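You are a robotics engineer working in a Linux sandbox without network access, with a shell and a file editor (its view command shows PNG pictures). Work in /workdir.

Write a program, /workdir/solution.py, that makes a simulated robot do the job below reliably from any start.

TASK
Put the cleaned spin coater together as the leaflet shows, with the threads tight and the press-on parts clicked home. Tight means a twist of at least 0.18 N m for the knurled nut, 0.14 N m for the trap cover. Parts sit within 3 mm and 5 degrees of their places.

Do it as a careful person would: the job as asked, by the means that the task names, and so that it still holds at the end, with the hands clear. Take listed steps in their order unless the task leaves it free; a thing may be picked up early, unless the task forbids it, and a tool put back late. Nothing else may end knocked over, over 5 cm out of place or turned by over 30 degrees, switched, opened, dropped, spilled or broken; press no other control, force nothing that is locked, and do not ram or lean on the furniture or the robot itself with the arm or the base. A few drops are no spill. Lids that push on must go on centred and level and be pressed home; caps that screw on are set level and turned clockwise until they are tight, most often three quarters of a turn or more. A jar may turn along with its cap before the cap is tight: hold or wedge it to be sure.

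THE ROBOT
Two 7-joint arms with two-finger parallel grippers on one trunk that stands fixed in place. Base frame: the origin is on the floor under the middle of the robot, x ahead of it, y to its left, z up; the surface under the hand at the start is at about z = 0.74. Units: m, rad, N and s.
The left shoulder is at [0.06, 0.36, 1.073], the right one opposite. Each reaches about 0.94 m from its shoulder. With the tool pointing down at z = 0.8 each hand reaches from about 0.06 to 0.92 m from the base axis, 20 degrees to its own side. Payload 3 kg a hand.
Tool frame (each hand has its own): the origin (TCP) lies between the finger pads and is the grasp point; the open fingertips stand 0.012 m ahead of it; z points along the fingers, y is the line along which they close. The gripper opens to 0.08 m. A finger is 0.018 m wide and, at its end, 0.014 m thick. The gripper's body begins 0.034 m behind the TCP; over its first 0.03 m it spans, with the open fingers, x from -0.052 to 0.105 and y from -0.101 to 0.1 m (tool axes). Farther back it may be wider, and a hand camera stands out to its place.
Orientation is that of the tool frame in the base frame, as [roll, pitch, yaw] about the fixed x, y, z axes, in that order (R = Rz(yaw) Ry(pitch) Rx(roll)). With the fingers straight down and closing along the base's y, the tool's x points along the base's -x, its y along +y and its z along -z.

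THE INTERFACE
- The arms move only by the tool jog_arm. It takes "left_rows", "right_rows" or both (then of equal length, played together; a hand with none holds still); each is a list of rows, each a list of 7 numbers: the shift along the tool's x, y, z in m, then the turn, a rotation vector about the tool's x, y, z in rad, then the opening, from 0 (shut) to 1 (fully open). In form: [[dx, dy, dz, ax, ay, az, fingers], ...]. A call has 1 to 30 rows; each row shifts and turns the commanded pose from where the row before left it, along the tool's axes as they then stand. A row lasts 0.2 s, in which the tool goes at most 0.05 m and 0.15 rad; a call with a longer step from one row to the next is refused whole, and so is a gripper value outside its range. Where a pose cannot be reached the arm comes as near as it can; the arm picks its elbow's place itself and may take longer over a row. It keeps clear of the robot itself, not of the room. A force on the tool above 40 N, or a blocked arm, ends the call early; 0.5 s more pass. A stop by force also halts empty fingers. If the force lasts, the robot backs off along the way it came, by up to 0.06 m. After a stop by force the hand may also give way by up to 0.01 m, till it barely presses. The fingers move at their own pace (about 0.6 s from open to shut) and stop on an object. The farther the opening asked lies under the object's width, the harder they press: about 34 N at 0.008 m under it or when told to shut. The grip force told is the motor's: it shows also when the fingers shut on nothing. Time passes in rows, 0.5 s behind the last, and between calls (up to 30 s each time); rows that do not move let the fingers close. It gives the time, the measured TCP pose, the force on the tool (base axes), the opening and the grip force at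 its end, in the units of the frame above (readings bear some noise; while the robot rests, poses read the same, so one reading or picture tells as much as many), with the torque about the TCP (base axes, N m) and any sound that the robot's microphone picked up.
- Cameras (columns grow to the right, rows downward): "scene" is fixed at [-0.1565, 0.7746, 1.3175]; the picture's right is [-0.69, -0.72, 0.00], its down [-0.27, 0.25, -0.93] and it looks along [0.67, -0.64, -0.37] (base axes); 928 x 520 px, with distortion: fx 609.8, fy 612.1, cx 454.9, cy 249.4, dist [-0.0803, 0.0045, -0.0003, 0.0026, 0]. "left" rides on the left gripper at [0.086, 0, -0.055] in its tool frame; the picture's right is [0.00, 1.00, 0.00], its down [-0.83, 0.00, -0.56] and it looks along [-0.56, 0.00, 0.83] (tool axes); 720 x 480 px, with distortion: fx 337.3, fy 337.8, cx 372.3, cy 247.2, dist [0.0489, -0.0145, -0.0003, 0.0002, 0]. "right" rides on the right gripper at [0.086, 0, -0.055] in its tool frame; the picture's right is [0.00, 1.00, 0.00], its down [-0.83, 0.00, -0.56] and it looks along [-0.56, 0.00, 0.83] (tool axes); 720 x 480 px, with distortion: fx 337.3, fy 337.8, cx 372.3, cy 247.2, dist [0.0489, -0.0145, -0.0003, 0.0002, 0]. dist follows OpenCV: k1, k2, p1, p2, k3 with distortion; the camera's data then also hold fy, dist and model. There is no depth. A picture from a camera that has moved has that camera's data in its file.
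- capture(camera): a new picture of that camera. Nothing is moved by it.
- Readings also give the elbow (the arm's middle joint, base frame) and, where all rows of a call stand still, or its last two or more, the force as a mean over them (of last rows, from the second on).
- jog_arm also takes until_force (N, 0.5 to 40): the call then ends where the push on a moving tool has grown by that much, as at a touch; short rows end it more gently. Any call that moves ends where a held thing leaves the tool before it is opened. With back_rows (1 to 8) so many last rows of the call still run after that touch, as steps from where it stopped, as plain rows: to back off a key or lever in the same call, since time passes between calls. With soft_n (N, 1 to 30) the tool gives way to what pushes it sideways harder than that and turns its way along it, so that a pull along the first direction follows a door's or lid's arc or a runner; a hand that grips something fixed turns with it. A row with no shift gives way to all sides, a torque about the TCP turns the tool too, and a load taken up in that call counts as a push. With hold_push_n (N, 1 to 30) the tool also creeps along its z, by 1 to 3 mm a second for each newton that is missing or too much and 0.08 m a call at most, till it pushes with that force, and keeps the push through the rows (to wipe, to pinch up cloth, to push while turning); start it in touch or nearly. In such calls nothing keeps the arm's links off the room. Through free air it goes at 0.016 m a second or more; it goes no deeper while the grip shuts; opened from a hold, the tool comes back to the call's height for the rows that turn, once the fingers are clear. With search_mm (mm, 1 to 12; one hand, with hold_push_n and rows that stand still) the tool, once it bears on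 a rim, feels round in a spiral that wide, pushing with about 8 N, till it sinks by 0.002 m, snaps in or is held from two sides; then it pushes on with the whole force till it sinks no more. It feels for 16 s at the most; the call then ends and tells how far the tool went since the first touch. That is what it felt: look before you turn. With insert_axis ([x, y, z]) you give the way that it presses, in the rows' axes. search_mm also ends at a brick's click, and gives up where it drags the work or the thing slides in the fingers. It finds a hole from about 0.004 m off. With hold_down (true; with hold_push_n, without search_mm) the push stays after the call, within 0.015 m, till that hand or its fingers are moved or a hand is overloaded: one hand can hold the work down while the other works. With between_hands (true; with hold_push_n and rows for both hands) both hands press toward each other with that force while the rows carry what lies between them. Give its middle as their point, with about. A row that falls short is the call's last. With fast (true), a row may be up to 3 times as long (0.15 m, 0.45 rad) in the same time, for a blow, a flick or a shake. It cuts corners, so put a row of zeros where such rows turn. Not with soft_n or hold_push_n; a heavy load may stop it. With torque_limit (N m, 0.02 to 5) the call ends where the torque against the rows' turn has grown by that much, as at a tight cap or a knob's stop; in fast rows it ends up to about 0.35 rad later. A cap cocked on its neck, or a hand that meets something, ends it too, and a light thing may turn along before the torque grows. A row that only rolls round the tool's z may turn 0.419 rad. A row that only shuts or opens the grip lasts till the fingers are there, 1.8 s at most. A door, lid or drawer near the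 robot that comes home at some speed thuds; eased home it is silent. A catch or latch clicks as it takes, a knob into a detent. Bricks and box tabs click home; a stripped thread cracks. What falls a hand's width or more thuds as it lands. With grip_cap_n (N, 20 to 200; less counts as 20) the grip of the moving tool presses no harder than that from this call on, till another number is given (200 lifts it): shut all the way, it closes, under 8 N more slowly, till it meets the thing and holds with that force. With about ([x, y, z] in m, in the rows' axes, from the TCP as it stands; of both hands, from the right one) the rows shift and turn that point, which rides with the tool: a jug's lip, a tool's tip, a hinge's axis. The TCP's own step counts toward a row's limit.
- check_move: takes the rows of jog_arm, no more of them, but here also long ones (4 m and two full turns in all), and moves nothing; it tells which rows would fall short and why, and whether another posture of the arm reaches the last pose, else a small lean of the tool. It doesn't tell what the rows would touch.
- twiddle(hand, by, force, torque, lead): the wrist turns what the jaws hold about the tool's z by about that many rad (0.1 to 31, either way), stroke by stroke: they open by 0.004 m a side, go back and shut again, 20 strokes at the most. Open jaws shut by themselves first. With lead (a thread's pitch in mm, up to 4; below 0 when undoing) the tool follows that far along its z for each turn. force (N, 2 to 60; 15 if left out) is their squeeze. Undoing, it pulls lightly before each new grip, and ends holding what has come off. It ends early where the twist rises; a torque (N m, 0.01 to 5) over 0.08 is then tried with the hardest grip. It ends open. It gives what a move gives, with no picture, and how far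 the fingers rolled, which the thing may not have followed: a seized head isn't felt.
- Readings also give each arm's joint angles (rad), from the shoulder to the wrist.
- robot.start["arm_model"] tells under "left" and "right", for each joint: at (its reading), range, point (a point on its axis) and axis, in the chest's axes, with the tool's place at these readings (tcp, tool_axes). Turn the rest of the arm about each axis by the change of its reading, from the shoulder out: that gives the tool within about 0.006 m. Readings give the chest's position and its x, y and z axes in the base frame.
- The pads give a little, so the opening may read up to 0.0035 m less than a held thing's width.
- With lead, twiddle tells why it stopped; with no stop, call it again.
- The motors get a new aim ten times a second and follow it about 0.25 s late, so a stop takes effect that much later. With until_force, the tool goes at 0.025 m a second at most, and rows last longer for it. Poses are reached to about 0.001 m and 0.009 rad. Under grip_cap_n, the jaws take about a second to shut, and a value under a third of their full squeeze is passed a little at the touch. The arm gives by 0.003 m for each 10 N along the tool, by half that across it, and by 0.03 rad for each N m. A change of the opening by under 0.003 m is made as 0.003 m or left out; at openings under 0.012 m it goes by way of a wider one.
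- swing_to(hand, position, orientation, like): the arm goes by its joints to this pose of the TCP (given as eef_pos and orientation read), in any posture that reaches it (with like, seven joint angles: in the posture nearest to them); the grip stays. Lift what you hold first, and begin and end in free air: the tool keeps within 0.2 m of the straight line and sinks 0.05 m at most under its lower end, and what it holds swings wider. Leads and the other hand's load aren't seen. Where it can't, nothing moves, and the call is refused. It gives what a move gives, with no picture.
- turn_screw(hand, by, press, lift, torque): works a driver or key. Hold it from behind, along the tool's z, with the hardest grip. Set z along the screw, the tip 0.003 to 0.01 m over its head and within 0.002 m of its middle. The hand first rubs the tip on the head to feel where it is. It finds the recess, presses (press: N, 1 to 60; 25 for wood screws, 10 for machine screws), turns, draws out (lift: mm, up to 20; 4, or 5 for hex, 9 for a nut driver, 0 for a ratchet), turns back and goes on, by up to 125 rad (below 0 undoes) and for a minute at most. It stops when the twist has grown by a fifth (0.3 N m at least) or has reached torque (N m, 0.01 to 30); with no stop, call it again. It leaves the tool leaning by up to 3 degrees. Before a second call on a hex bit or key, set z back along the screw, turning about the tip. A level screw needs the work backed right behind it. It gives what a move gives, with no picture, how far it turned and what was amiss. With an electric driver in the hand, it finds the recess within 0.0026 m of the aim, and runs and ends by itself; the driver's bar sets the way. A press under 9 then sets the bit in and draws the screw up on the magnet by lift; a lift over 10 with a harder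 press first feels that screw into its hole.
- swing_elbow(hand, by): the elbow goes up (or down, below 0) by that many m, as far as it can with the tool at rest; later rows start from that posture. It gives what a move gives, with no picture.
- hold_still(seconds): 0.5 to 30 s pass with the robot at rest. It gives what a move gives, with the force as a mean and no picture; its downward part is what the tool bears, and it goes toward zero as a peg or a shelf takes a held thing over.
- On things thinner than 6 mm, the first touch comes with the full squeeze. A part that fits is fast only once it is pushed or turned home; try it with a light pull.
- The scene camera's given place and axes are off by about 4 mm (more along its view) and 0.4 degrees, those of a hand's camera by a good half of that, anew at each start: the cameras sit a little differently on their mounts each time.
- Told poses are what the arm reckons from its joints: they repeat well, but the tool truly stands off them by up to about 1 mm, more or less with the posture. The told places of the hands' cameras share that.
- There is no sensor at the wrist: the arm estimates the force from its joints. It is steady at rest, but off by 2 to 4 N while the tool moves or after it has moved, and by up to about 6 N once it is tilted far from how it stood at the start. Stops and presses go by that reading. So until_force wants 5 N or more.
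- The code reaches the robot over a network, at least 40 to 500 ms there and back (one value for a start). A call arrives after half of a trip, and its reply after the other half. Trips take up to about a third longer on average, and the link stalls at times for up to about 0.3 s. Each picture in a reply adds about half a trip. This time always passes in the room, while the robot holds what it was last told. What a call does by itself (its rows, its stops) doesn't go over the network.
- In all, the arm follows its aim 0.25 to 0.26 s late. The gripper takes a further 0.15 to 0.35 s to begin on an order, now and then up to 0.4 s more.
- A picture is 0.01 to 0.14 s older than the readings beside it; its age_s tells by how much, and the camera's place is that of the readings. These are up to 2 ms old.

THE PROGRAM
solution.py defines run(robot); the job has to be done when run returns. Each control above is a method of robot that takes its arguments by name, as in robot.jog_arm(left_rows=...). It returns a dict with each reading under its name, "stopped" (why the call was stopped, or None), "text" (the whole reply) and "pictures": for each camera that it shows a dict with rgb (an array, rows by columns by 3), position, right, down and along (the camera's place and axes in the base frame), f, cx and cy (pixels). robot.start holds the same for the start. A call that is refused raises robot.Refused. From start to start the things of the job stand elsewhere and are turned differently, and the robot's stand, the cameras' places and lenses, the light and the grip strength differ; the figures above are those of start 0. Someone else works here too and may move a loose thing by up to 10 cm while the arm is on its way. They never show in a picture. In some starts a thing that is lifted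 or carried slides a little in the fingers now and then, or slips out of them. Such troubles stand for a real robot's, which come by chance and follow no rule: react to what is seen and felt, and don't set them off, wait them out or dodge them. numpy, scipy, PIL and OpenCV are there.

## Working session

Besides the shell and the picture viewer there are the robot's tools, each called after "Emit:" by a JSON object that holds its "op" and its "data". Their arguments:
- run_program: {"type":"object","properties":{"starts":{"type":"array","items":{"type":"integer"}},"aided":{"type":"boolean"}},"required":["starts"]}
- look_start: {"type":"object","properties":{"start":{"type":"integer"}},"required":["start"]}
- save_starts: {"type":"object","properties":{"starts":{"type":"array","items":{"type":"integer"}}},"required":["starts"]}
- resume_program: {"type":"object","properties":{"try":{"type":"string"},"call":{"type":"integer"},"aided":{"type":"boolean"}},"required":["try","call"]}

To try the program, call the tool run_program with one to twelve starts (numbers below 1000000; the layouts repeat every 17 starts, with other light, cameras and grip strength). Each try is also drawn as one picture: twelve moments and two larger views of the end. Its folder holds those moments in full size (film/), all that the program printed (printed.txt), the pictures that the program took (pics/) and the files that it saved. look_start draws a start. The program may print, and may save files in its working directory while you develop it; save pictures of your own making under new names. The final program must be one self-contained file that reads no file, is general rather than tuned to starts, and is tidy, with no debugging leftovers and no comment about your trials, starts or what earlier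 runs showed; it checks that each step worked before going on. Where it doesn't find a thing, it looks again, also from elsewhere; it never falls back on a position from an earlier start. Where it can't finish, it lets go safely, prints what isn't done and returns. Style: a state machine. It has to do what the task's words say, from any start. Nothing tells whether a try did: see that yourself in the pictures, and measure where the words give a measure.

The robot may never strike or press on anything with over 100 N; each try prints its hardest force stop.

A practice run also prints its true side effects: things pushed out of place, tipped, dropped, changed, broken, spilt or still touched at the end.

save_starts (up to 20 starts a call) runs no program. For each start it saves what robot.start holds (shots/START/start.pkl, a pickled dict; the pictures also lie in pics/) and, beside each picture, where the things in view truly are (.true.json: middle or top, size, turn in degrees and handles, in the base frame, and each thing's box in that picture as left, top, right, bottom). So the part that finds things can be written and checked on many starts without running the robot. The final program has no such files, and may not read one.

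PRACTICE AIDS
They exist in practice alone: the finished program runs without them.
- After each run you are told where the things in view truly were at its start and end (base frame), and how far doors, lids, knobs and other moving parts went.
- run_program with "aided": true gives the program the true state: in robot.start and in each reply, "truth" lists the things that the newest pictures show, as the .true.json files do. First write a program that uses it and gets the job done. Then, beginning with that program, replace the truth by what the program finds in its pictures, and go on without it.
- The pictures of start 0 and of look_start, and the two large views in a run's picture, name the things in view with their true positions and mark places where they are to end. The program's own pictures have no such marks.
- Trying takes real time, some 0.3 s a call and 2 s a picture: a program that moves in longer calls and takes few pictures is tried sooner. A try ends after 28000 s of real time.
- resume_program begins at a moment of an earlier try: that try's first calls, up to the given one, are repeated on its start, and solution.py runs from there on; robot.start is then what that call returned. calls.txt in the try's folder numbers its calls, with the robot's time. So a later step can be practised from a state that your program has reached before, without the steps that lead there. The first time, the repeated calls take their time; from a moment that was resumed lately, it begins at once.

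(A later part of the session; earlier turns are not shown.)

```bash
cd /workdir; wc -l src/*.py devsrc/*.py; cat mk.sh mkdev.sh
```

```text
    77 src/a_geometry.py
   161 src/b_solids.py
   139 src/c_catalogue.py
   232 src/d_arm.py
   238 src/e_vision.py
   214 src/f_finder.py
   551 src/g_planner.py
   409 src/h_job.py
    87 devsrc/log.py
    80 devsrc/x1.py
    30 devsrc/x2.py
  2218 total
#!/bin/bash
cd /workdir; cat src/[a-z]_*.py > tmp/lib.py
#!/bin/bash
cd /workdir; ./mk.sh; cat tmp/lib.py devsrc/log.py "$@" > solution.py; python3 -c "import ast;ast.parse(open('solution.py').read())"
```

```bash
cd /workdir; cat src/a_*.py src/b_*.py src/c_*.py
```

```text
import itertools
from collections import Counter
from dataclasses import dataclass, field, replace
from enum import Enum, auto

import cv2
import numpy as np
from scipy import fft
from scipy.spatial.transform import Rotation

MM = 1e-3
UP = np.array([0.0, 0.0, 1.0])


# --------------------------------------------------------------------------------------
# Frames
# --------------------------------------------------------------------------------------

def turn(vector):
    """Rotation matrix of a rotation vector."""
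    return cv2.Rodrigues(np.asarray(vector, float))[0]


def turn_vector(matrix):
    return Rotation.from_matrix(matrix).as_rotvec()


def frame(position=(0, 0, 0), rotation=None):
    pose = np.eye(4)
    pose[:3, 3] = position
    if rotation is not None:
        pose[:3, :3] = rotation
    return pose


def upright(x, y, z, yaw=0.0):
    return frame((x, y, z), turn(yaw * UP))


def shifted(pose, shift):
    return frame(pose[:3, 3] + shift, pose[:3, :3])


def inverse(pose):
    return frame(-pose[:3, 3] @ pose[:3, :3], pose[:3, :3].T)


def carry(pose, points):
    """Points given in the frame `pose`, expressed in its parent frame."""
    return np.asarray(points) @ pose[:3, :3].T + pose[:3, 3]


def unit(vectors):
    return vectors / np.maximum(np.linalg.norm(vectors, axis=-1, keepdims=True), 1e-12)


def wrap(angle):
    return (angle + np.pi) % (2 * np.pi) - np.pi


def heading(pose):
    return np.arctan2(pose[1, 0], pose[0, 0])


def roll_pitch_yaw(pose):
    yaw = heading(pose)
    rest = turn(-yaw * UP) @ pose[:3, :3]
    return [float(np.arctan2(-rest[1, 2], rest[1, 1])), float(np.arctan2(-rest[2, 0], rest[0, 0])), float(yaw)]


def angle_between(a, b):
    return np.arctan2(np.linalg.norm(np.cross(a, b)), np.dot(a, b))


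def turn_onto(a, b):
    """The smallest rotation that takes direction a to direction b."""
    return turn(unit(np.cross(a, b)) * angle_between(a, b))


# --------------------------------------------------------------------------------------
# Solids. They are described in mm and answer in m.
# --------------------------------------------------------------------------------------

def circle(radius, centre):
    """Points and tangents along a level circle."""
    angles = np.linspace(0, 2 * np.pi, int(np.clip(radius / MM * 4, 16, 96)), endpoint=False)
    ring = np.c_[np.cos(angles), np.sin(angles), np.zeros_like(angles)]
    return centre + radius * ring, np.cross(UP, ring)


def segment(start, end):
    """Points and tangents along a straight edge."""
    count = int(np.clip(np.linalg.norm(end - start) / (1.6 * MM), 2, 50))
    along = (np.arange(count)[:, None] + 0.5) / count
    return start + along * (end - start), np.tile(unit(end - start), (count, 1))


def joined(curves):
    return tuple(np.vstack([np.zeros((0, 3))] + [curve[i] for curve in curves]) for i in (0, 1))


class Turned:
    """A body of revolution about z.

    `section` lists the corners (radius, height) of its cut, counter-clockwise, `rims`
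    the circles (radius, height) that show as edges, and `marks` those seen only from near.
    """

    CELL = 0.2 * MM
    MARGIN = 3 * MM
    NEAR = 0.22

    def __init__(self, section, rims=(), marks=(), at=(0, 0)):
        self.section = np.array(section, float) * MM
        self.origin = np.array([*at, 0]) * MM
        self.rims, self.marks = (joined([circle(r * MM, self.origin + h * MM * UP) for r, h in circles])
                                 for circles in (rims, marks))
        self.skin = joined([circle(r, self.origin + h * UP) for r, h in self.section])[0][::3]
        (_, low), (radius, high) = self.section.min(0), self.section.max(0)
        self.centre = self.origin + (low + high) / 2 * UP
        self.reach = np.hypot(radius, (high - low) / 2)
        self.corner = np.array([0, low - self.MARGIN])
        size = (np.array([radius, high]) + self.MARGIN - self.corner) / self.CELL
        inside = np.zeros(size[::-1].astype(int) + 1, np.uint8)
        cv2.fillPoly(inside, [np.rint((self.section - self.corner) / self.CELL).astype(int)], 1)
        self.table = self.CELL * (cv2.distanceTransform(1 - inside, cv2.DIST_L2, 0)
                                  - cv2.distanceTransform(inside, cv2.DIST_L2, 0))

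    def distance(self, points):
        offset = points - self.origin
        cell = (np.c_[np.hypot(offset[:, 0], offset[:, 1]), offset[:, 2]] - self.corner) / self.CELL
        near = np.clip(cell, 0, np.array(self.table.shape[::-1]) - 1)
        column, row = np.rint(near).astype(int).T
        return self.table[row, column] + np.linalg.norm(cell - near, axis=1) * self.CELL

    def edges(self, eye):
        """The rims, and the outline of the outer walls as seen from `eye`."""
        curves = [self.rims] + [self.marks] * bool(np.linalg.norm(eye - self.centre) < self.NEAR)
        x, y, z = eye - self.origin
        for low, high in zip(self.section, np.roll(self.section, -1, 0)):
            spread, rise = high - low
            cosine = (low[0] * rise + spread * (z - low[1])) / max(rise * np.hypot(x, y), 1e-9)
            if rise > 3 * MM and abs(cosine) < 0.9:
                for angle in np.arctan2(y, x) + np.array([-1, 1]) * np.arccos(cosine):
                    ends = [(r * np.cos(angle), r * np.sin(angle), h) for r, h in (low, high)]
                    curves.append(segment(*(self.origin + ends)))
        return joined(curves)


class Block:
    """A box between two corners, with holes drawn on its top: (x, radius, is square)."""

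    def __init__(self, low, high, holes=(), lean=0.0):
        low, high = np.array(low) * MM, np.array(high) * MM
        self.axes = turn((0, lean, 0))
        self.half = (high - low) / 2
        self.centre = self.axes @ (low + high) / 2
        self.reach = np.linalg.norm(self.half)
        corners = np.array(list(itertools.product(*zip(low, high))))
        curves = [segment(a, b) for a, b in itertools.combinations(corners, 2)
                  if np.count_nonzero(a != b) == 1]
        for x, radius, square in holes:
            middle = np.array([x * MM, 0, high[2]])
            ends = middle + radius * MM * np.array([(1, 1, 0), (-1, 1, 0), (-1, -1, 0), (1, -1, 0)])
            curves += (list(map(segment, ends, np.roll(ends, 1, 0))) if square
                       else [circle(radius * MM, middle)])
        self.rims = tuple(part @ self.axes.T for part in joined(curves))
        self.skin = self.rims[0][::3]

    def distance(self, points):
        beyond = np.abs((points - self.centre) @ self.axes) - self.half
        return np.linalg.norm(np.maximum(beyond, 0), axis=1) + np.minimum(beyond.max(1), 0)

    def edges(self, eye):
        return self.rims


@dataclass
class Body:
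    """Some solids at a pose."""

    solids: list
    pose: np.ndarray

    @property
    def centre(self):
        return carry(self.pose, max(self.solids, key=lambda solid: solid.reach).centre)

    @property
    def skin(self):
        """Points on its edges, to stand for it in tests of room."""
        return carry(self.pose, np.vstack([solid.skin for solid in self.solids]))

    def moved(self, motion):
        return Body(self.solids, motion @ self.pose)

    def edges(self, eye):
        """Points and tangents along its edges, hidden ones included."""
        points, tangents = joined([solid.edges(carry(inverse(self.pose), eye)) for solid in self.solids])
        return carry(self.pose, points), tangents @ self.pose[:3, :3].T

    def hides(self, points, eye):
        """For each point, whether the body stands between it and the eye."""
        points, eye = carry(inverse(self.pose), points), carry(inverse(self.pose), eye)
        rays, lengths = unit(eye - points), np.linalg.norm(eye - points, axis=1)
        hidden = np.zeros(len(points), bool)
        for solid in self.solids:
            nearest = ((solid.centre - points) * rays).sum(1)
            chord = solid.reach ** 2 + nearest ** 2 - ((solid.centre - points) ** 2).sum(1)
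            chord = np.sqrt(np.maximum(chord, 0))
            travelled = np.maximum(nearest - chord, 0.8 * MM)
            limit = np.minimum(nearest + chord, lengths)
            for step in range(30):
                live = np.flatnonzero((travelled < limit) & ~hidden)
                if not live.size:
                    break
                gap = solid.distance(points[live] + rays[live] * travelled[live, None])
                hidden[live] = gap < -0.3 * MM
                travelled[live] += np.maximum(gap, (0.6 + 0.1 * step) * MM)
        return hidden


def standing(body):
    """The body, turned as it is, on the level z = 0 and with its middle over the origin."""
    low, high = body.skin.min(0), body.skin.max(0)
    return body.moved(frame(-np.r_[(low + high)[:2] / 2, low[2]]))


def clearance(points, bodies, enough=0.03):
    """The least distance from the points to the bodies, counted up to `enough`."""
    least = enough
    for body in bodies:
        local = carry(inverse(body.pose), points)
        for solid in body.solids:
            near = ((local - solid.centre) ** 2).sum(1) < (solid.reach + enough) ** 2
            if near.any():
                least = min(least, solid.distance(local[near]).min())
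    return least


# --------------------------------------------------------------------------------------
# The coater's parts and the things around them. Lengths are in mm, heights from the foot.
# --------------------------------------------------------------------------------------

def drum(radius, top, foot=0, bore=0, chamfer=0, hollow=None, rims=(), **more):
    """A cylinder or tube, with the rims that it has anyway and some more.

    `hollow` is the radius and the depth of a recess in its foot.
    """
    inner, depth = hollow or (bore, 0)
    own = [(inner, foot), (radius, foot), (radius, top - chamfer), (radius - chamfer, top), (bore, top)]
    section = own + [(bore, foot + depth), (inner, foot + depth)] * bool(hollow)
    return Turned(section, [rim for rim in sorted(set(own)) + list(rims) if rim[0] > 0], **more)


def chuck(radius, grooves):
    marks = [(middle + side, 22.2) for middle in grooves for side in (-0.5, 0.5)]
    return [drum(radius, 22, 15, marks=marks), drum(9.4, 15, hollow=(4.4, 12))]


TABLE = 0.74
DECK = 63
SPINDLE, POST, KNOB_SHAFT = (-58, 0), (47, 0), (110, -66)
JAR_RING, TRAP, SMALL_PEG, MEDIUM_PEG = (110, -12), (110, 58), (47, -60), (47, 62)

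HOUSING = [Block((-139, -89, 6), (139, 89, DECK - 0.5))]
FIXTURES = [
    drum(18, 83, DECK, at=SPINDLE, chamfer=2), drum(5.9, 95, 83, at=SPINDLE),
    drum(4, 108, 95, at=SPINDLE, chamfer=1), drum(12.9, 113, DECK, at=POST),
    Block((42, -5, 113), (52, 5, 187)), drum(4, 203.5, 187, at=POST, chamfer=1),
    drum(24, 75, DECK, bore=21, rims=[(21, DECK)], at=JAR_RING),
    drum(14.4, 71.3, DECK, at=TRAP),
    drum(2.9, 85.6, 72, at=TRAP, chamfer=0.8), drum(7, 65, DECK, at=KNOB_SHAFT),
    drum(2.9, 77, 65, at=KNOB_SHAFT, chamfer=0.8),
    drum(4, 75, DECK, at=SMALL_PEG, chamfer=1), drum(4, 75, DECK, at=MEDIUM_PEG, chamfer=1)]

LEAFLET = [Block((0, -210, 0), (1, 210, 312), lean=np.radians(29))]
LEAFLET_FOOT = [Block((0, -210, 0), (1, 210, 1))]
BESIDE_LEAFLET = [Block((0, low, 0), (1, low + 100, 1)) for low in (-320, 220)]
STAND = [Block((-54, -24, 0), (54, 24, 27))]
LINER_BOX = [Block((-90, -54.5, 0), (90, 54.5, 60))]


@dataclass(eq=False)
class Part:
    """A part, where it belongs and how it is handled."""

    name: str
    solids: list
    tint: tuple           # how much lighter than the table it looks, at least and at most, and how much redder
    place: tuple          # in the base's frame
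    mouth: float          # height of its foot over the table as it meets what takes it
    seat: float           # the same when it is home
    grips: tuple          # heights over its foot at which the fingers may take it
    width: float          # between the fingers
    host: str = None      # the part that takes it, if not the base
    rests: float = None   # height of its foot before it is pressed or screwed home
    wall: tuple = None    # radius, height and thickness of a wall that may be pinched
    clicks: bool = False
    pitch: float = 0.0
    tight: float = 0.0    # N m
    offsets: tuple = ()   # places along a bar at which it may be taken

    def __post_init__(self):
        self.rests = self.rests or self.seat
        self.home = frame(np.array([*self.place, self.seat]) * MM)
        skin = Body(self.solids, np.eye(4)).skin
        outline = np.c_[np.hypot(skin[:, 0], skin[:, 1]), skin[:, 2]]
        (self.radius, self.height), self.size = outline.max(0), np.ptp(skin, axis=0).max()
        self.stances = [standing(Body(self.solids, frame(rotation=turn((0, slope, 0))))).pose
                        for slope in ([0] if self.offsets else hull_slopes(outline))]

    def radii(self, heights):
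        """Its outer radius at each of the heights."""
        radii = np.arange(0, self.radius, 0.25 * MM)
        points = np.stack(np.broadcast_arrays(radii, 0, heights[:, None]), -1).reshape(-1, 3)
        inside = np.min([solid.distance(points) for solid in self.solids], axis=0) < 0
        return (inside.reshape(-1, len(radii)) * radii).max(1)


def hull_slopes(outline):
    """The slopes, from 0 at the foot to pi at the top, of the sides on which a turned body can rest."""
    hull = cv2.convexHull(np.vstack([outline, outline * (-1, 1)]).astype(np.float32))[:, 0]
    sides = np.roll(hull, -1, 0) - hull
    return sorted({round(abs(np.arctan2(rise, run)), 3) for run, rise in sides if np.hypot(run, rise) > 6.5 * MM})


PARTS = {part.name: part for part in [
    Part("catch bowl",
         [drum(65, 42, bore=62.2, rims=[(62, 4)]), Turned([(21, 0), (63, 0), (63, 4), (21, 4)]),
          drum(21.8, 18, 4, bore=18.5)],
         (0.34, 0.34, 0.05), SPINDLE, 83, 62, (19,), 43.6, wall=(63.6, 40, 2.8)),
    Part("spindle guard", [drum(26, 12, bore=6.5, chamfer=2, hollow=(23, 8))],
         (0.4, 0.75, -0.15), SPINDLE, 87, 75.3, (14,), 52),
    Part("large chuck", chuck(25, (7.5, 14.9, 21.2)),
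         (-2, -0.6, 0.04), SPINDLE, 108, 95.6, (22,), 50, rests=97.3, clicks=True),
    Part("fragment adapter", [drum(28.8, 10, bore=2.5, hollow=(25.6, 6), marks=[(4.3, 10.7), (5.9, 10.7)])],
         (0.3, 0.6, -0.07), SPINDLE, 118, 111.6, (13.5,), 57.6, host="large chuck"),
    Part("splash ring",
         [Turned([(58, 0), (61.5, 0), (61.5, 7), (67, 7), (67, 10), (62, 10), (45.5, 26), (45.5, 39),
                  (42, 39), (42, 23), (58, 7)], [(67, 7), (67, 10), (45.5, 26), (45.5, 39), (42, 38.5)])],
         (0.1, 0.1, 0.02), SPINDLE, 104, 97.8, (), 0, host="catch bowl", wall=(43.75, 41.5, 3.5)),
    Part("lid",
         [drum(46.9, 9.5, 6, bore=8), Turned([(38, 0), (41.5, 0), (41.5, 6), (38, 6)]),
          drum(15, 26.5, 10, bore=8)],
         (-0.84, -0.84, 0.1), SPINDLE, 137, 131, (24,), 30, host="splash ring"),
    Part("speed knob", [drum(11.7, 17.6, hollow=(3.4, 12))],
         (-0.6, -0.43, 0.94), KNOB_SHAFT, 77, 64.5, (16, 20), 23.4, rests=65.8, clicks=True),
    Part("waste jar",
         [Turned([(0, 0), (19, 0), (20, 1), (20, 34), (14, 40), (14, 50), (0, 50)],
                 [(19.3, 0), (20, 15.3), (20, 29), (20, 34), (14, 50)])],
         (-0.47, 0, 0.4), JAR_RING, 75, 62.8, (32, 36), 40),
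    Part("bronze element", [drum(9, 24, bore=3.4)],
         (-0.7, -0.25, 0.35), TRAP, 86, 71, (20, 25), 18),
    Part("vent cap", [drum(18, 12, hollow=(14.5, 8)), drum(3, 18, 12)],
         (0.35, 0.7, -0.1), JAR_RING, 113, 104.5, (13.5,), 36, host="waste jar", rests=105.7, clicks=True),
    Part("trap cover", [drum(18.5, 42, hollow=(15, 39))],
         (0, 0.55, -0.09), TRAP, 72, 63, (38,), 37, rests=67.5, pitch=1.5, tight=0.14),
    Part("small chuck", [drum(7.5, 22, hollow=(4.4, 12), marks=[(r, 22.2) for r in (1.7, 2.7, 4, 5, 5.9)])],
         (-1.8, -0.6, 0.02), SMALL_PEG, 75, 63, (21, 26), 15),
    Part("medium chuck", chuck(16, (4.8, 9.55, 13.55)),
         (-1.8, -0.3, 0.05), MEDIUM_PEG, 75, 63, (22, 26), 32),
    Part("post sleeve", [drum(12.5, 58, bore=7.8)],
         (-0.4, 0.4, -0.02), POST, 187, 113, (60,), 25),
    Part("dispense arm", [Block((-119, -14, 0), (14, 14, 16), [(0, 5.3, True), (-105, 4.3, False)])],
         (-1.4, -1.4, 0.13), POST, 187, 171, (14,), 28, offsets=(-24, -8, -44, -64, -84, -104)),
    Part("knurled nut", [drum(13.3, 16, 7.5, bore=4), drum(9, 7.5, bore=4)],
         (0.1, 0.4, 0.03), POST, 203.5, 187, (15,), 26.6, rests=194.5, pitch=1.25, tight=0.18),
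    Part("syringe filter", [drum(3.7, 27), drum(15.1, 34, 27), drum(7.1, 44, 35, bore=3.4)],
         (0.4, 0.5, 0.02), SPINDLE, 187, 160, (37.5,), 30, host="dispense arm"),
    Part("resist syringe",
         [Turned([(0, 0), (2.7, 0), (2.7, 8), (11, 12), (11, 73.6), (0, 73.6)],
                 [(2.7, 0), (11, 12), (11, 73.6)],
                 [(11, h + side) for h in (23.5, 33.5, 43.5, 53.5) for side in (-0.4, 0.4)])],
         (-0.5, -0.4, 0.6), SPINDLE, 205, 197, (45, 58, 32, 66), 22, host="syringe filter", rests=199, clicks=True),
    Part("syringe head", [drum(14.5, 14.7, hollow=(11.4, 8)), drum(3, 22.2, 15.5)],
         (-1.8, -0.55, 0.08), SPINDLE, 271, 263, (13.5,), 29, host="resist syringe", rests=269, clicks=True)]}
```

```bash
cd /workdir; cat src/d_*.py src/e_*.py
```

```text
# --------------------------------------------------------------------------------------
# Arms
# --------------------------------------------------------------------------------------

FULL_OPENING, NARROWEST = 0.08, 0.0125
SLACK, RELEASE = 0.010, 0.006
DOWN = np.diag([-1.0, 1.0, -1.0])


class Setback(Exception):
    """A step did not go as planned."""


def tool_axes(yaw, tilt=0.0):
    """Fingers down. At yaw 0 the camera is toward the robot; a tilt raises the camera."""
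    return turn(yaw * UP) @ turn((0, tilt, 0)) @ DOWN


def lean_and_yaw(axes):
    """Splits the tool's axes into a lean from straight down and a roll about the fingers."""
    lean = turn_onto(-UP, axes[:, 2])
    return turn_vector(lean), heading(lean.T @ axes @ DOWN)


def slab(xs, ys, zs, spacing=6):
    sides = [np.linspace(low, high, int(abs(high - low) / spacing) + 2 if high != low else 1)
             for low, high in (xs, ys, zs)]
    return np.stack(np.meshgrid(*sides), -1).reshape(-1, 3) * MM


PALM = np.vstack([
    slab((-20, 20), (-102, 102), (-34, -34)), slab((-22, 22), (-102, 102), (-70, -70), 11),
    slab((-52, -30), (-15, 15), (-40, -40)), slab((78, 107), (-13, 13), (-44, -44)),
    slab((20, 107), (-10, 10), (-68, -68)), slab((-22, 22), (-102, 102), (-105, -105), 11),
    *(circle(r * MM, z * MM * UP)[0] for r, z in ((32, -95), (44, -110), (44, -125), (70, -135),
                                                  (90, -140), (90, -200)))])
HAND_SOLIDS = [Block((-21, -102, -115), (21, 102, -34)), Block((-52, -15, -83), (-30, 15, -40)),
               Block((78, -13, -80), (107, 13, -44)), Block((20, -10, -80), (107, 10, -68)),
               drum(44, -95, -135), drum(90, -135, -320)]
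PAD = slab((-9, 9), (0, 0), (-6, 12), 1)


def finger_points(opening):
    half = opening / 2 / MM
    finger = np.vstack([slab((-wide, wide), (half, half + thick), (z, z), 4) for z, wide, thick
                        in ((12, 9, 14), (2, 9, 16.5), (-6, 9.5, 19), (-14, 10, 21.5), (-24, 10, 26))])
    return np.vstack([finger, finger * (1, -1, 1)])


def hand_points(opening):
    """Points on the hand's surface in the tool frame."""
    return np.vstack([PALM, finger_points(opening)])


def hand_body(pose, opening):
    """The hand with the wrist behind it, as something in the way."""
    half = opening / 2 / MM
    fingers = [Block((-wide, min(sides), low), (wide, max(sides), high))
               for wide, thick, low, high in ((9, 17, -6, 12), (10, 27, -34, -6))
               for sides in ((half, half + thick), (-half, -half - thick))]
    return Body(HAND_SOLIDS + fingers, pose)


class Linkage:
    """An arm's joints, to tell beforehand which poses it reaches."""

    MARGINS = (0.2, 0.15, 0.2, 0.58, 0.2, 0.12, 0.25), (-0.2, -0.15, -0.2, -0.07, -0.2, -0.12, -0.25)

    def __init__(self, model, chest):
        self.rest = np.array(model["at"])
        self.low, self.high = np.array(model["range"]).T + self.MARGINS
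        self.pivots = carry(chest, model["point"])
        self.axes = unit(np.array(model["axis"]) @ chest[:3, :3].T)
        self.tool = chest @ frame(model["tcp"], np.transpose(model["tool_axes"]))

    def forward(self, joints):
        """Tool position and axes, and the joints' pivots and axes, for rows of angles."""
        spin, shift = np.tile(np.eye(3), (len(joints), 1, 1)), np.zeros((len(joints), 3))
        pivots, axes = [], []
        for pivot, axis, angle in zip(self.pivots, self.axes, (joints - self.rest).T):
            pivots.append(spin @ pivot + shift)
            axes.append(spin @ axis)
            spin = spin @ Rotation.from_rotvec(angle[:, None] * axis).as_matrix()
            shift = pivots[-1] - spin @ pivot
        return (spin @ self.tool[:3, 3] + shift, spin @ self.tool[:3, :3],
                np.stack(pivots, 1), np.stack(axes, 1))

    def poses(self, joints):
        return list(map(frame, *self.forward(joints)[:2]))

    def solve(self, poses, seeds):
        """Joint angles near the seeds, and whether they reach the poses well inside the stops."""
        joints = np.clip(seeds, self.low, self.high)
        for _ in range(40):
            position, spin, pivots, axes = self.forward(joints)
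            error = np.c_[poses[:, :3, 3] - position,
                          0.3 * turn_vector(poses[:, :3, :3] @ spin.transpose(0, 2, 1))]
            slope = np.concatenate([np.cross(axes, position[:, None] - pivots), 0.3 * axes], 2)
            normal = slope.transpose(0, 2, 1) @ slope + 4e-4 * np.eye(6)
            step = (slope @ np.linalg.solve(normal, error[..., None]))[..., 0]
            step /= np.maximum(1, np.abs(step).max(1, keepdims=True) / 0.3)
            joints = np.clip(joints + step, self.low, self.high)
        return joints, np.linalg.norm(error, axis=1) < 0.5 * MM


class Arm:
    """One arm with its gripper."""

    STEP, TURN = 0.045, 0.14

    def __init__(self, robot, hand):
        self.robot, self.hand = robot, hand
        self.side = 1 if hand == "left" else -1
        self.reading = robot.start
        chest = frame(robot.start["chest position"], np.transpose(robot.start["chest axes"]))
        self.linkage = Linkage(robot.start["arm_model"][hand], chest)
        self.asked = FULL_OPENING
        self.mount = np.eye(4)
        self.heard = ""

    def told(self, name):
        return np.array(self.reading[f"{self.hand}_{name}"], float)

    @property
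    def pose(self):
        axes = Rotation.from_euler("xyz", self.told("orientation")).as_matrix()
        return frame(self.told("eef_pos"), axes)

    @property
    def opening(self):
        return float(self.told("opening"))

    def postures(self, poses, seeds=None):
        """Elbow-up joint angles for the poses, and whether each is in reach."""
        if seeds is None:
            seeds = []
            for pose in poses:
                x, y, _ = pose[:3, 3] - self.linkage.pivots[0]
                bearing = self.side * np.arctan2(y, x)
                roll = self.side * lean_and_yaw(pose[:3, :3])[1] - bearing
                seeds.append((-bearing, 0.3, 0, 1.9, 0, 1.3, wrap(roll + np.pi / 4) - np.pi / 4))
        return self.linkage.solve(np.array(poses), np.array(seeds))

    def rows(self, poses, step):
        rows, here = [], self.pose
        for goal in poses:
            change = inverse(here) @ goal
            shift, spin = change[:3, 3], turn_vector(change[:3, :3])
            count = int(max(np.linalg.norm(shift) / step, np.linalg.norm(spin) / self.TURN)) + 1
            rows += [[*(shift @ turn(spin * i / count) / count), *(spin / count)] for i in range(count)]
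            here = goal
        return rows

    def play(self, rows, **options):
        """Runs the rows; tells why they were stopped, if they were."""
        rows = [[*map(float, row), self.asked / FULL_OPENING] for row in rows]
        for first in range(0, len(rows), 30):
            self.reading = self.robot.jog_arm(**{f"{self.hand}_rows": rows[first:first + 30]}, **options)
            self.heard += self.reading.get("heard") or ""
            if self.reading["stopped"]:
                break
        return self.reading["stopped"]

    def move(self, *poses, step=STEP):
        """Goes through free air."""
        self.check(self.play(self.rows(poses, step) + [np.zeros(6)]), poses[-1])

    def nudge(self, goal):
        """Goes gently toward the goal, as far as that can be done."""
        self.play(self.rows([goal], 0.02), until_force=25)

    def swing(self, goal, posture, halvings=3):
        """Goes through free air by the joints' own way, in parts if that is refused as a whole."""
        try:
            self.reading = self.robot.swing_to(hand=self.hand, position=goal[:3, 3].tolist(),
                                               orientation=roll_pitch_yaw(goal), like=posture.tolist())
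        except self.robot.Refused as refusal:
            if not halvings:
                raise Setback(refusal) from None
            halfway = (self.told("joint angles") + posture) / 2
            self.swing(self.linkage.poses(halfway[None])[0], halfway, halvings - 1)
            self.swing(goal, posture, halvings - 1)
        self.check(self.reading["stopped"], goal)

    def check(self, stopped, goal):
        miss = inverse(goal) @ self.pose
        if stopped:
            raise Setback(stopped)
        if np.linalg.norm(miss[:3, 3]) > 8 * MM or np.linalg.norm(turn_vector(miss[:3, :3])) > 0.05:
            raise Setback("the arm fell short")

    def feel(self, shift, force=8.0, step=5 * MM):
        """Shifts the tool slowly; tells whether it met something on the way."""
        goal = shifted(self.pose, shift)
        met = bool(self.play(self.rows([goal], step), until_force=force))
        short = (inverse(self.pose) @ goal)[:3, 3]
        if not met and np.linalg.norm(short) > 1.2 * MM:
            self.play([(*-short, 0, 0, 0)])
            return True
        return met

    def search(self, force):
        """Feels round for the way in, pressing straight down."""
        down = (-UP @ self.pose[:3, :3]).tolist()
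        self.play(np.zeros((10, 6)), hold_push_n=force, search_mm=4, insert_axis=down)

    def roll(self, angle, pace=0.4, **options):
        """Turns about the fingers; tells why it was stopped, if it was, and how far it got."""
        count, before = int(np.ceil(abs(angle) / pace - 1e-6)), self.pose
        stopped = self.play([(0, 0, 0, 0, 0, angle / count)] * count, **options)
        return stopped, angle / 2 + wrap(heading(inverse(before) @ self.pose) - angle / 2)

    def ask_opening(self, width):
        """Sets the opening that the fingers take with the next move."""
        self.asked = float(np.clip(width, NARROWEST, FULL_OPENING))

    def open(self, width):
        self.ask_opening(width)
        self.play([np.zeros(6)])

    def shut(self):
        self.asked = 0.0
        self.play([np.zeros(6)])

    def grips(self, width):
        return self.asked == 0 and max(width - 5 * MM, 1.2 * MM) < self.opening < width + 2.5 * MM

    def look(self):
        self.reading = {**self.reading, **self.robot.capture(camera=self.hand)}
        return View(self.reading["pictures"][self.hand], self)


# --------------------------------------------------------------------------------------
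# Pictures, and models held against their edges
# --------------------------------------------------------------------------------------

class Layer:
    """An image of real values, kept as whole numbers to spare memory."""

    def __init__(self, values, kind=np.int16):
        self.step = np.float32(max(np.abs(values).max(), 1e-6) / np.iinfo(kind).max)
        self.steps = np.rint(values / self.step).astype(kind)

    @property
    def values(self):
        return self.steps * self.step

    def at(self, pixels):
        """Its values at any array of pixel positions."""
        flat, depth = np.asarray(pixels, np.float32).reshape(-1, 2), self.steps.shape[2:]
        rows = np.pad(flat, ((0, -len(flat) % 512 + 512), (0, 0))).reshape(-1, 512, 2)
        steps = cv2.remap(self.steps, rows, None, cv2.INTER_LINEAR)
        return steps.reshape(-1, *depth)[:len(flat)].reshape(pixels.shape[:-1] + depth) * self.step


def edge_field(image, floor):
    """Per pixel the direction of the edge as (cos, sin) of twice its angle, up to 1 long."""
    across, down = (cv2.Sobel(image, -1, *order, scale=1 / 8) for order in ((1, 0), (0, 1)))
    xx, yy, xy = (cv2.GaussianBlur(cv2.transform(a * b, np.ones((1, 3))), (0, 0), 0.6)
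                  for a, b in ((across, across), (down, down), (across, down)))
    strength = np.sqrt(xx + yy) + 1e-6
    return np.dstack([yy - xx, -2 * xy]) / (strength * (strength + floor))[..., None]


def doubled(directions):
    x, y = np.moveaxis(unit(directions), -1, 0)
    return np.stack([x * x - y * y, 2 * x * y], -1)


def finger_hulls(opening):
    """Corners of convex pieces that cover the fingers, in the tool frame."""
    half = opening / 2 / MM
    levels = [[(x, half + y, z) for x in (-wide, wide) for y in span] for z, wide, span
              in ((12.5, 9.5, (-0.3, 14.5)), (-6.5, 9.5, (-0.3, 18)), (-36, 12, (4, 40)))]
    return [np.array(low + high) * (1, side, 1) * MM
            for low, high in zip(levels, levels[1:]) for side in (-1, 1)]


class View:
    """A picture from a hand's camera, freed of distortion."""

    def __init__(self, picture, arm):
        self.arm = arm
        self.lens = np.array([[picture["f"], 0, picture["cx"]],
                              [0, picture.get("fy", picture["f"]), picture["cy"]], [0, 0, 1]])
        axes = np.transpose([picture["right"], picture["down"], picture["along"]])
        self.told = frame(picture["position"], Rotation.from_matrix(axes).as_matrix())
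        self.tool = arm.pose
        rgb = np.asarray(picture["rgb"], np.float32)
        self.size = rgb.shape[1::-1]
        source, _ = cv2.initUndistortRectifyMap(self.lens, np.array(picture.get("dist", np.zeros(5))),
                                                None, self.lens, self.size, cv2.CV_32FC2)
        image = cv2.GaussianBlur(cv2.remap(rgb, source, None, cv2.INTER_CUBIC), (0, 0), 0.6)
        self.grain = 3 + 2 * float(np.median(np.linalg.norm(np.diff(image, axis=1), axis=2)))
        usable = ((source > 0) & (source < np.array(self.size) - 1)).all(2).astype(np.uint8)
        for hull in finger_hulls(arm.opening):
            corners = self.project(carry(self.tool, hull))
            cv2.fillConvexPoly(usable, cv2.convexHull(np.rint(corners).astype(np.int32)), 0)
        usable = cv2.erode(usable, np.ones((5, 5)), borderValue=0)
        self.image, self.usable = Layer(image), Layer(usable, np.uint8)
        self.field = Layer(edge_field(image, self.grain) * usable[..., None])

    @property
    def pose(self):
        return self.told @ self.arm.mount

    @property
    def eye(self):
        return self.pose[:3, 3]

    def pixels(self, seen):
        """Pixel positions of points given in the camera's frame."""
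        return seen @ self.lens[:2].T / np.maximum(seen[..., 2:], 5 * MM)

    def project(self, points):
        return self.pixels(carry(inverse(self.pose), points))

    def shows(self, points, others=()):
        """Which of the points lie in the picture with nothing in front of them."""
        shown = self.usable.at(self.project(points)) > 0.99
        shown &= carry(inverse(self.pose), points)[:, 2] > 0.01
        for body in others:
            shown[shown] = ~body.hides(points[shown], self.eye)
        return shown

    def tint(self, body):
        """How much lighter and how much redder than its surroundings the body looks."""
        pixels = self.project(body.edges(self.eye)[0])
        middle = (pixels.min(0) + pixels.max(0)) / 2
        inside, around = np.zeros((2, *self.size[::-1]), np.uint8)
        cv2.fillConvexPoly(inside, cv2.convexHull(np.rint(0.8 * pixels + 0.2 * middle).astype(np.int32)), 1)
        cv2.circle(around, np.rint(middle).astype(int), int(1.5 * np.abs(pixels - middle).max() + 25), 1, -1)
        own, other = (np.median(self.image.steps[mask > 0], axis=0) * self.image.step + 2
                      for mask in (inside, around - inside))
        red, green, _ = np.log(np.maximum(own, 1) / np.maximum(other, 1))
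        return green, red - green


class Sight:
    """The edges of some bodies that one view shows."""

    def __init__(self, view, bodies, others=()):
        self.view = view
        points, tangents = joined([body.edges(view.eye) for body in bodies])
        shown = view.shows(points, [*bodies, *others])
        self.points, self.tangents = points[shown], tangents[shown]

    def trace(self, motions):
        """The edges' pixels and directions after one motion of the bodies, or each of many."""
        seen = np.swapaxes(inverse(self.view.pose) @ motions, -1, -2)
        pixels, ahead = (self.view.pixels(points @ seen[..., :3, :3] + seen[..., 3:, :3])
                         for points in (self.points, self.points + 0.1 * MM * self.tangents))
        return pixels, ahead - pixels

    def agreement(self, motions):
        """For each motion, how much the picture bears the edges out, summed over their points."""
        sums = []
        for some in np.array_split(motions, len(motions) * len(self.points) // 60000 + 1):
            pixels, directions = self.trace(some)
            aligned = (self.view.field.at(pixels) * doubled(directions)).sum(-1)
            sums.append(np.maximum(aligned, -0.1).sum(-1))
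        return np.concatenate(sums)

    def matches(self, motion, reach):
        """For each point the picture's edge nearby: its pixel, its normal and a weight."""
        pixels, directions = self.trace(motion)
        normals = unit(directions)[:, ::-1] * (1, -1)
        steps = np.arange(-reach - 0.75, reach + 0.76, 0.25)
        strip = self.view.image.at(pixels[:, None] + steps[:, None] * normals[:, None])
        slope = np.linalg.norm(strip[:, 4:] - strip[:, :-4], axis=2)
        before, here, after = slope[:, :-2], slope[:, 1:-1], slope[:, 2:]
        offsets = steps[3:-3] + 0.125 * (after - before) / np.maximum(2 * here - before - after, 1e-3)
        merit = here / (here + self.view.grain) * ((here >= before) & (here > after))
        best = np.arange(len(pixels)), (merit * np.exp(-0.5 * (steps[3:-3] / reach) ** 2)).argmax(1)
        found = pixels + np.clip(offsets[best], -reach, reach)[:, None] * normals
        aligned = (self.view.field.at(found) * doubled(directions)).sum(1)
        return found, normals, np.maximum(aligned, 0) * (merit[best] > 0)


def support(sights, motion=np.eye(4)):
    """The share of the visible edges that the pictures bear out."""
    count = sum(len(sight.points) for sight in sights)
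    return sum(sight.agreement(motion[None])[0] for sight in sights) / max(count, 30)


def fit(sights, motion, spreads, reaches=(2.5, 1.5, 1.25)):
    """Adjusts some values until the edges lie on those in the pictures.

    motion(values, sight) moves the sight's edges; `spreads` tells how far each value may be
    expected to lie from zero.
    """
    scaled = np.zeros(len(spreads))
    for reach in reaches if sights else ():
        matches = [sight.matches(motion(scaled * spreads, sight), reach) for sight in sights]
        trust = np.concatenate([weight for _, _, weight in matches])

        def misses(trial):
            return np.concatenate([((sight.trace(motion(trial * spreads, sight))[0] - found) * normals).sum(1)
                                   for sight, (found, normals, _) in zip(sights, matches)])

        miss = misses(scaled)
        slope = np.transpose([(misses(scaled + 0.01 * row) - miss) / 0.01 for row in np.eye(len(scaled))])
        step = np.zeros_like(scaled)
        for _ in range(8):
            weighted = slope.T * trust / (1 + ((miss + slope @ step) / (0.4 * reach)) ** 2)
            step = -np.linalg.solve(weighted @ slope + 4 * np.eye(len(step)), weighted @ miss + 4 * scaled)
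        scaled = scaled + step
    return scaled * spreads


def about(pivot, changes):
    """The motions that shift along and turn about the pivot's axes by six values each."""
    motions = np.tile(np.eye(4), (*changes.shape[:-1], 1, 1))
    motions[..., :3, :3] = Rotation.from_rotvec(changes[..., 3:]).as_matrix()
    motions[..., :3, 3] = changes[..., :3]
    return pivot @ motions @ inverse(pivot)


def freedom(x=0.0, y=0.0, z=0.0, roll=0.0, pitch=0.0, yaw=0.0):
    """Six values for `about`, of shifts in mm and turns in degrees."""
    return np.r_[np.array([x, y, z]) * MM, np.radians([roll, pitch, yaw])]


def sights_of(views, bodies, others=()):
    return [sight for sight in (Sight(view, bodies, others) for view in views) if len(sight.points) > 5]


def trials(sights, pivot, spans):
    """Motions about the pivot that cover the spans finely enough for these sights."""
    pace = min(np.linalg.norm(sight.view.eye - pivot[:3, 3]) for sight in sights) / 170
    lever = max(np.linalg.norm(sight.points - pivot[:3, 3], axis=1).mean() for sight in sights)
    counts = np.minimum(np.ceil(spans * np.repeat([1, lever], 3) / pace), 14).astype(int)
    grid = itertools.product(*(np.linspace(-span, span, 2 * n + 1) for span, n in zip(spans, counts)))
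    return about(pivot, np.array(list(grid)))


def evidence(sights, motions):
    """For each motion, what speaks for the edges: those borne out count for it, the others against."""
    return sum(sight.agreement(motions) - 0.3 * len(sight.points) for sight in sights)


def settle(views, bodies, others, spreads, spans=None, pivot=None):
    """The motion that brings the bodies onto their edges in the views, and its support.

    All motions within `spans` are tried first; the best one is then refined.
    """
    pivot = frame(bodies[0].centre) if pivot is None else pivot
    sights, rough = sights_of(views, bodies, others), np.eye(4)
    if sights and spans is not None:
        motions = trials(sights, pivot, spans)
        rough = motions[evidence(sights, motions).argmax()]
        pivot = rough @ pivot
        sights = sights_of(views, [body.moved(rough) for body in bodies], others)
    fine = about(pivot, fit(sights, lambda change, _: about(pivot, change), spreads))
    return fine @ rough, support(sights, fine)


def fit_camera(arm, views, body):
    """Finds how the arm's camera really sits from its views of a known body."""
    spreads = np.r_[freedom(3, 3, 0.1, yaw=1), freedom(2, 2, 3, 0.25, 0.25, 0.25)]
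    for _ in range(2):
        pivot = frame(body.centre)
        values = fit(sights_of(views, [body]),
                     lambda trial, sight: inverse(about(sight.view.pose, trial[6:])) @ about(pivot, trial[:6]),
                     spreads, (6, 4, 2.5, 1.5, 1.25))
        arm.mount = arm.mount @ about(np.eye(4), values[6:])
        body = body.moved(about(pivot, values[:6]))
    return body, support(sights_of(views, [body]))
```

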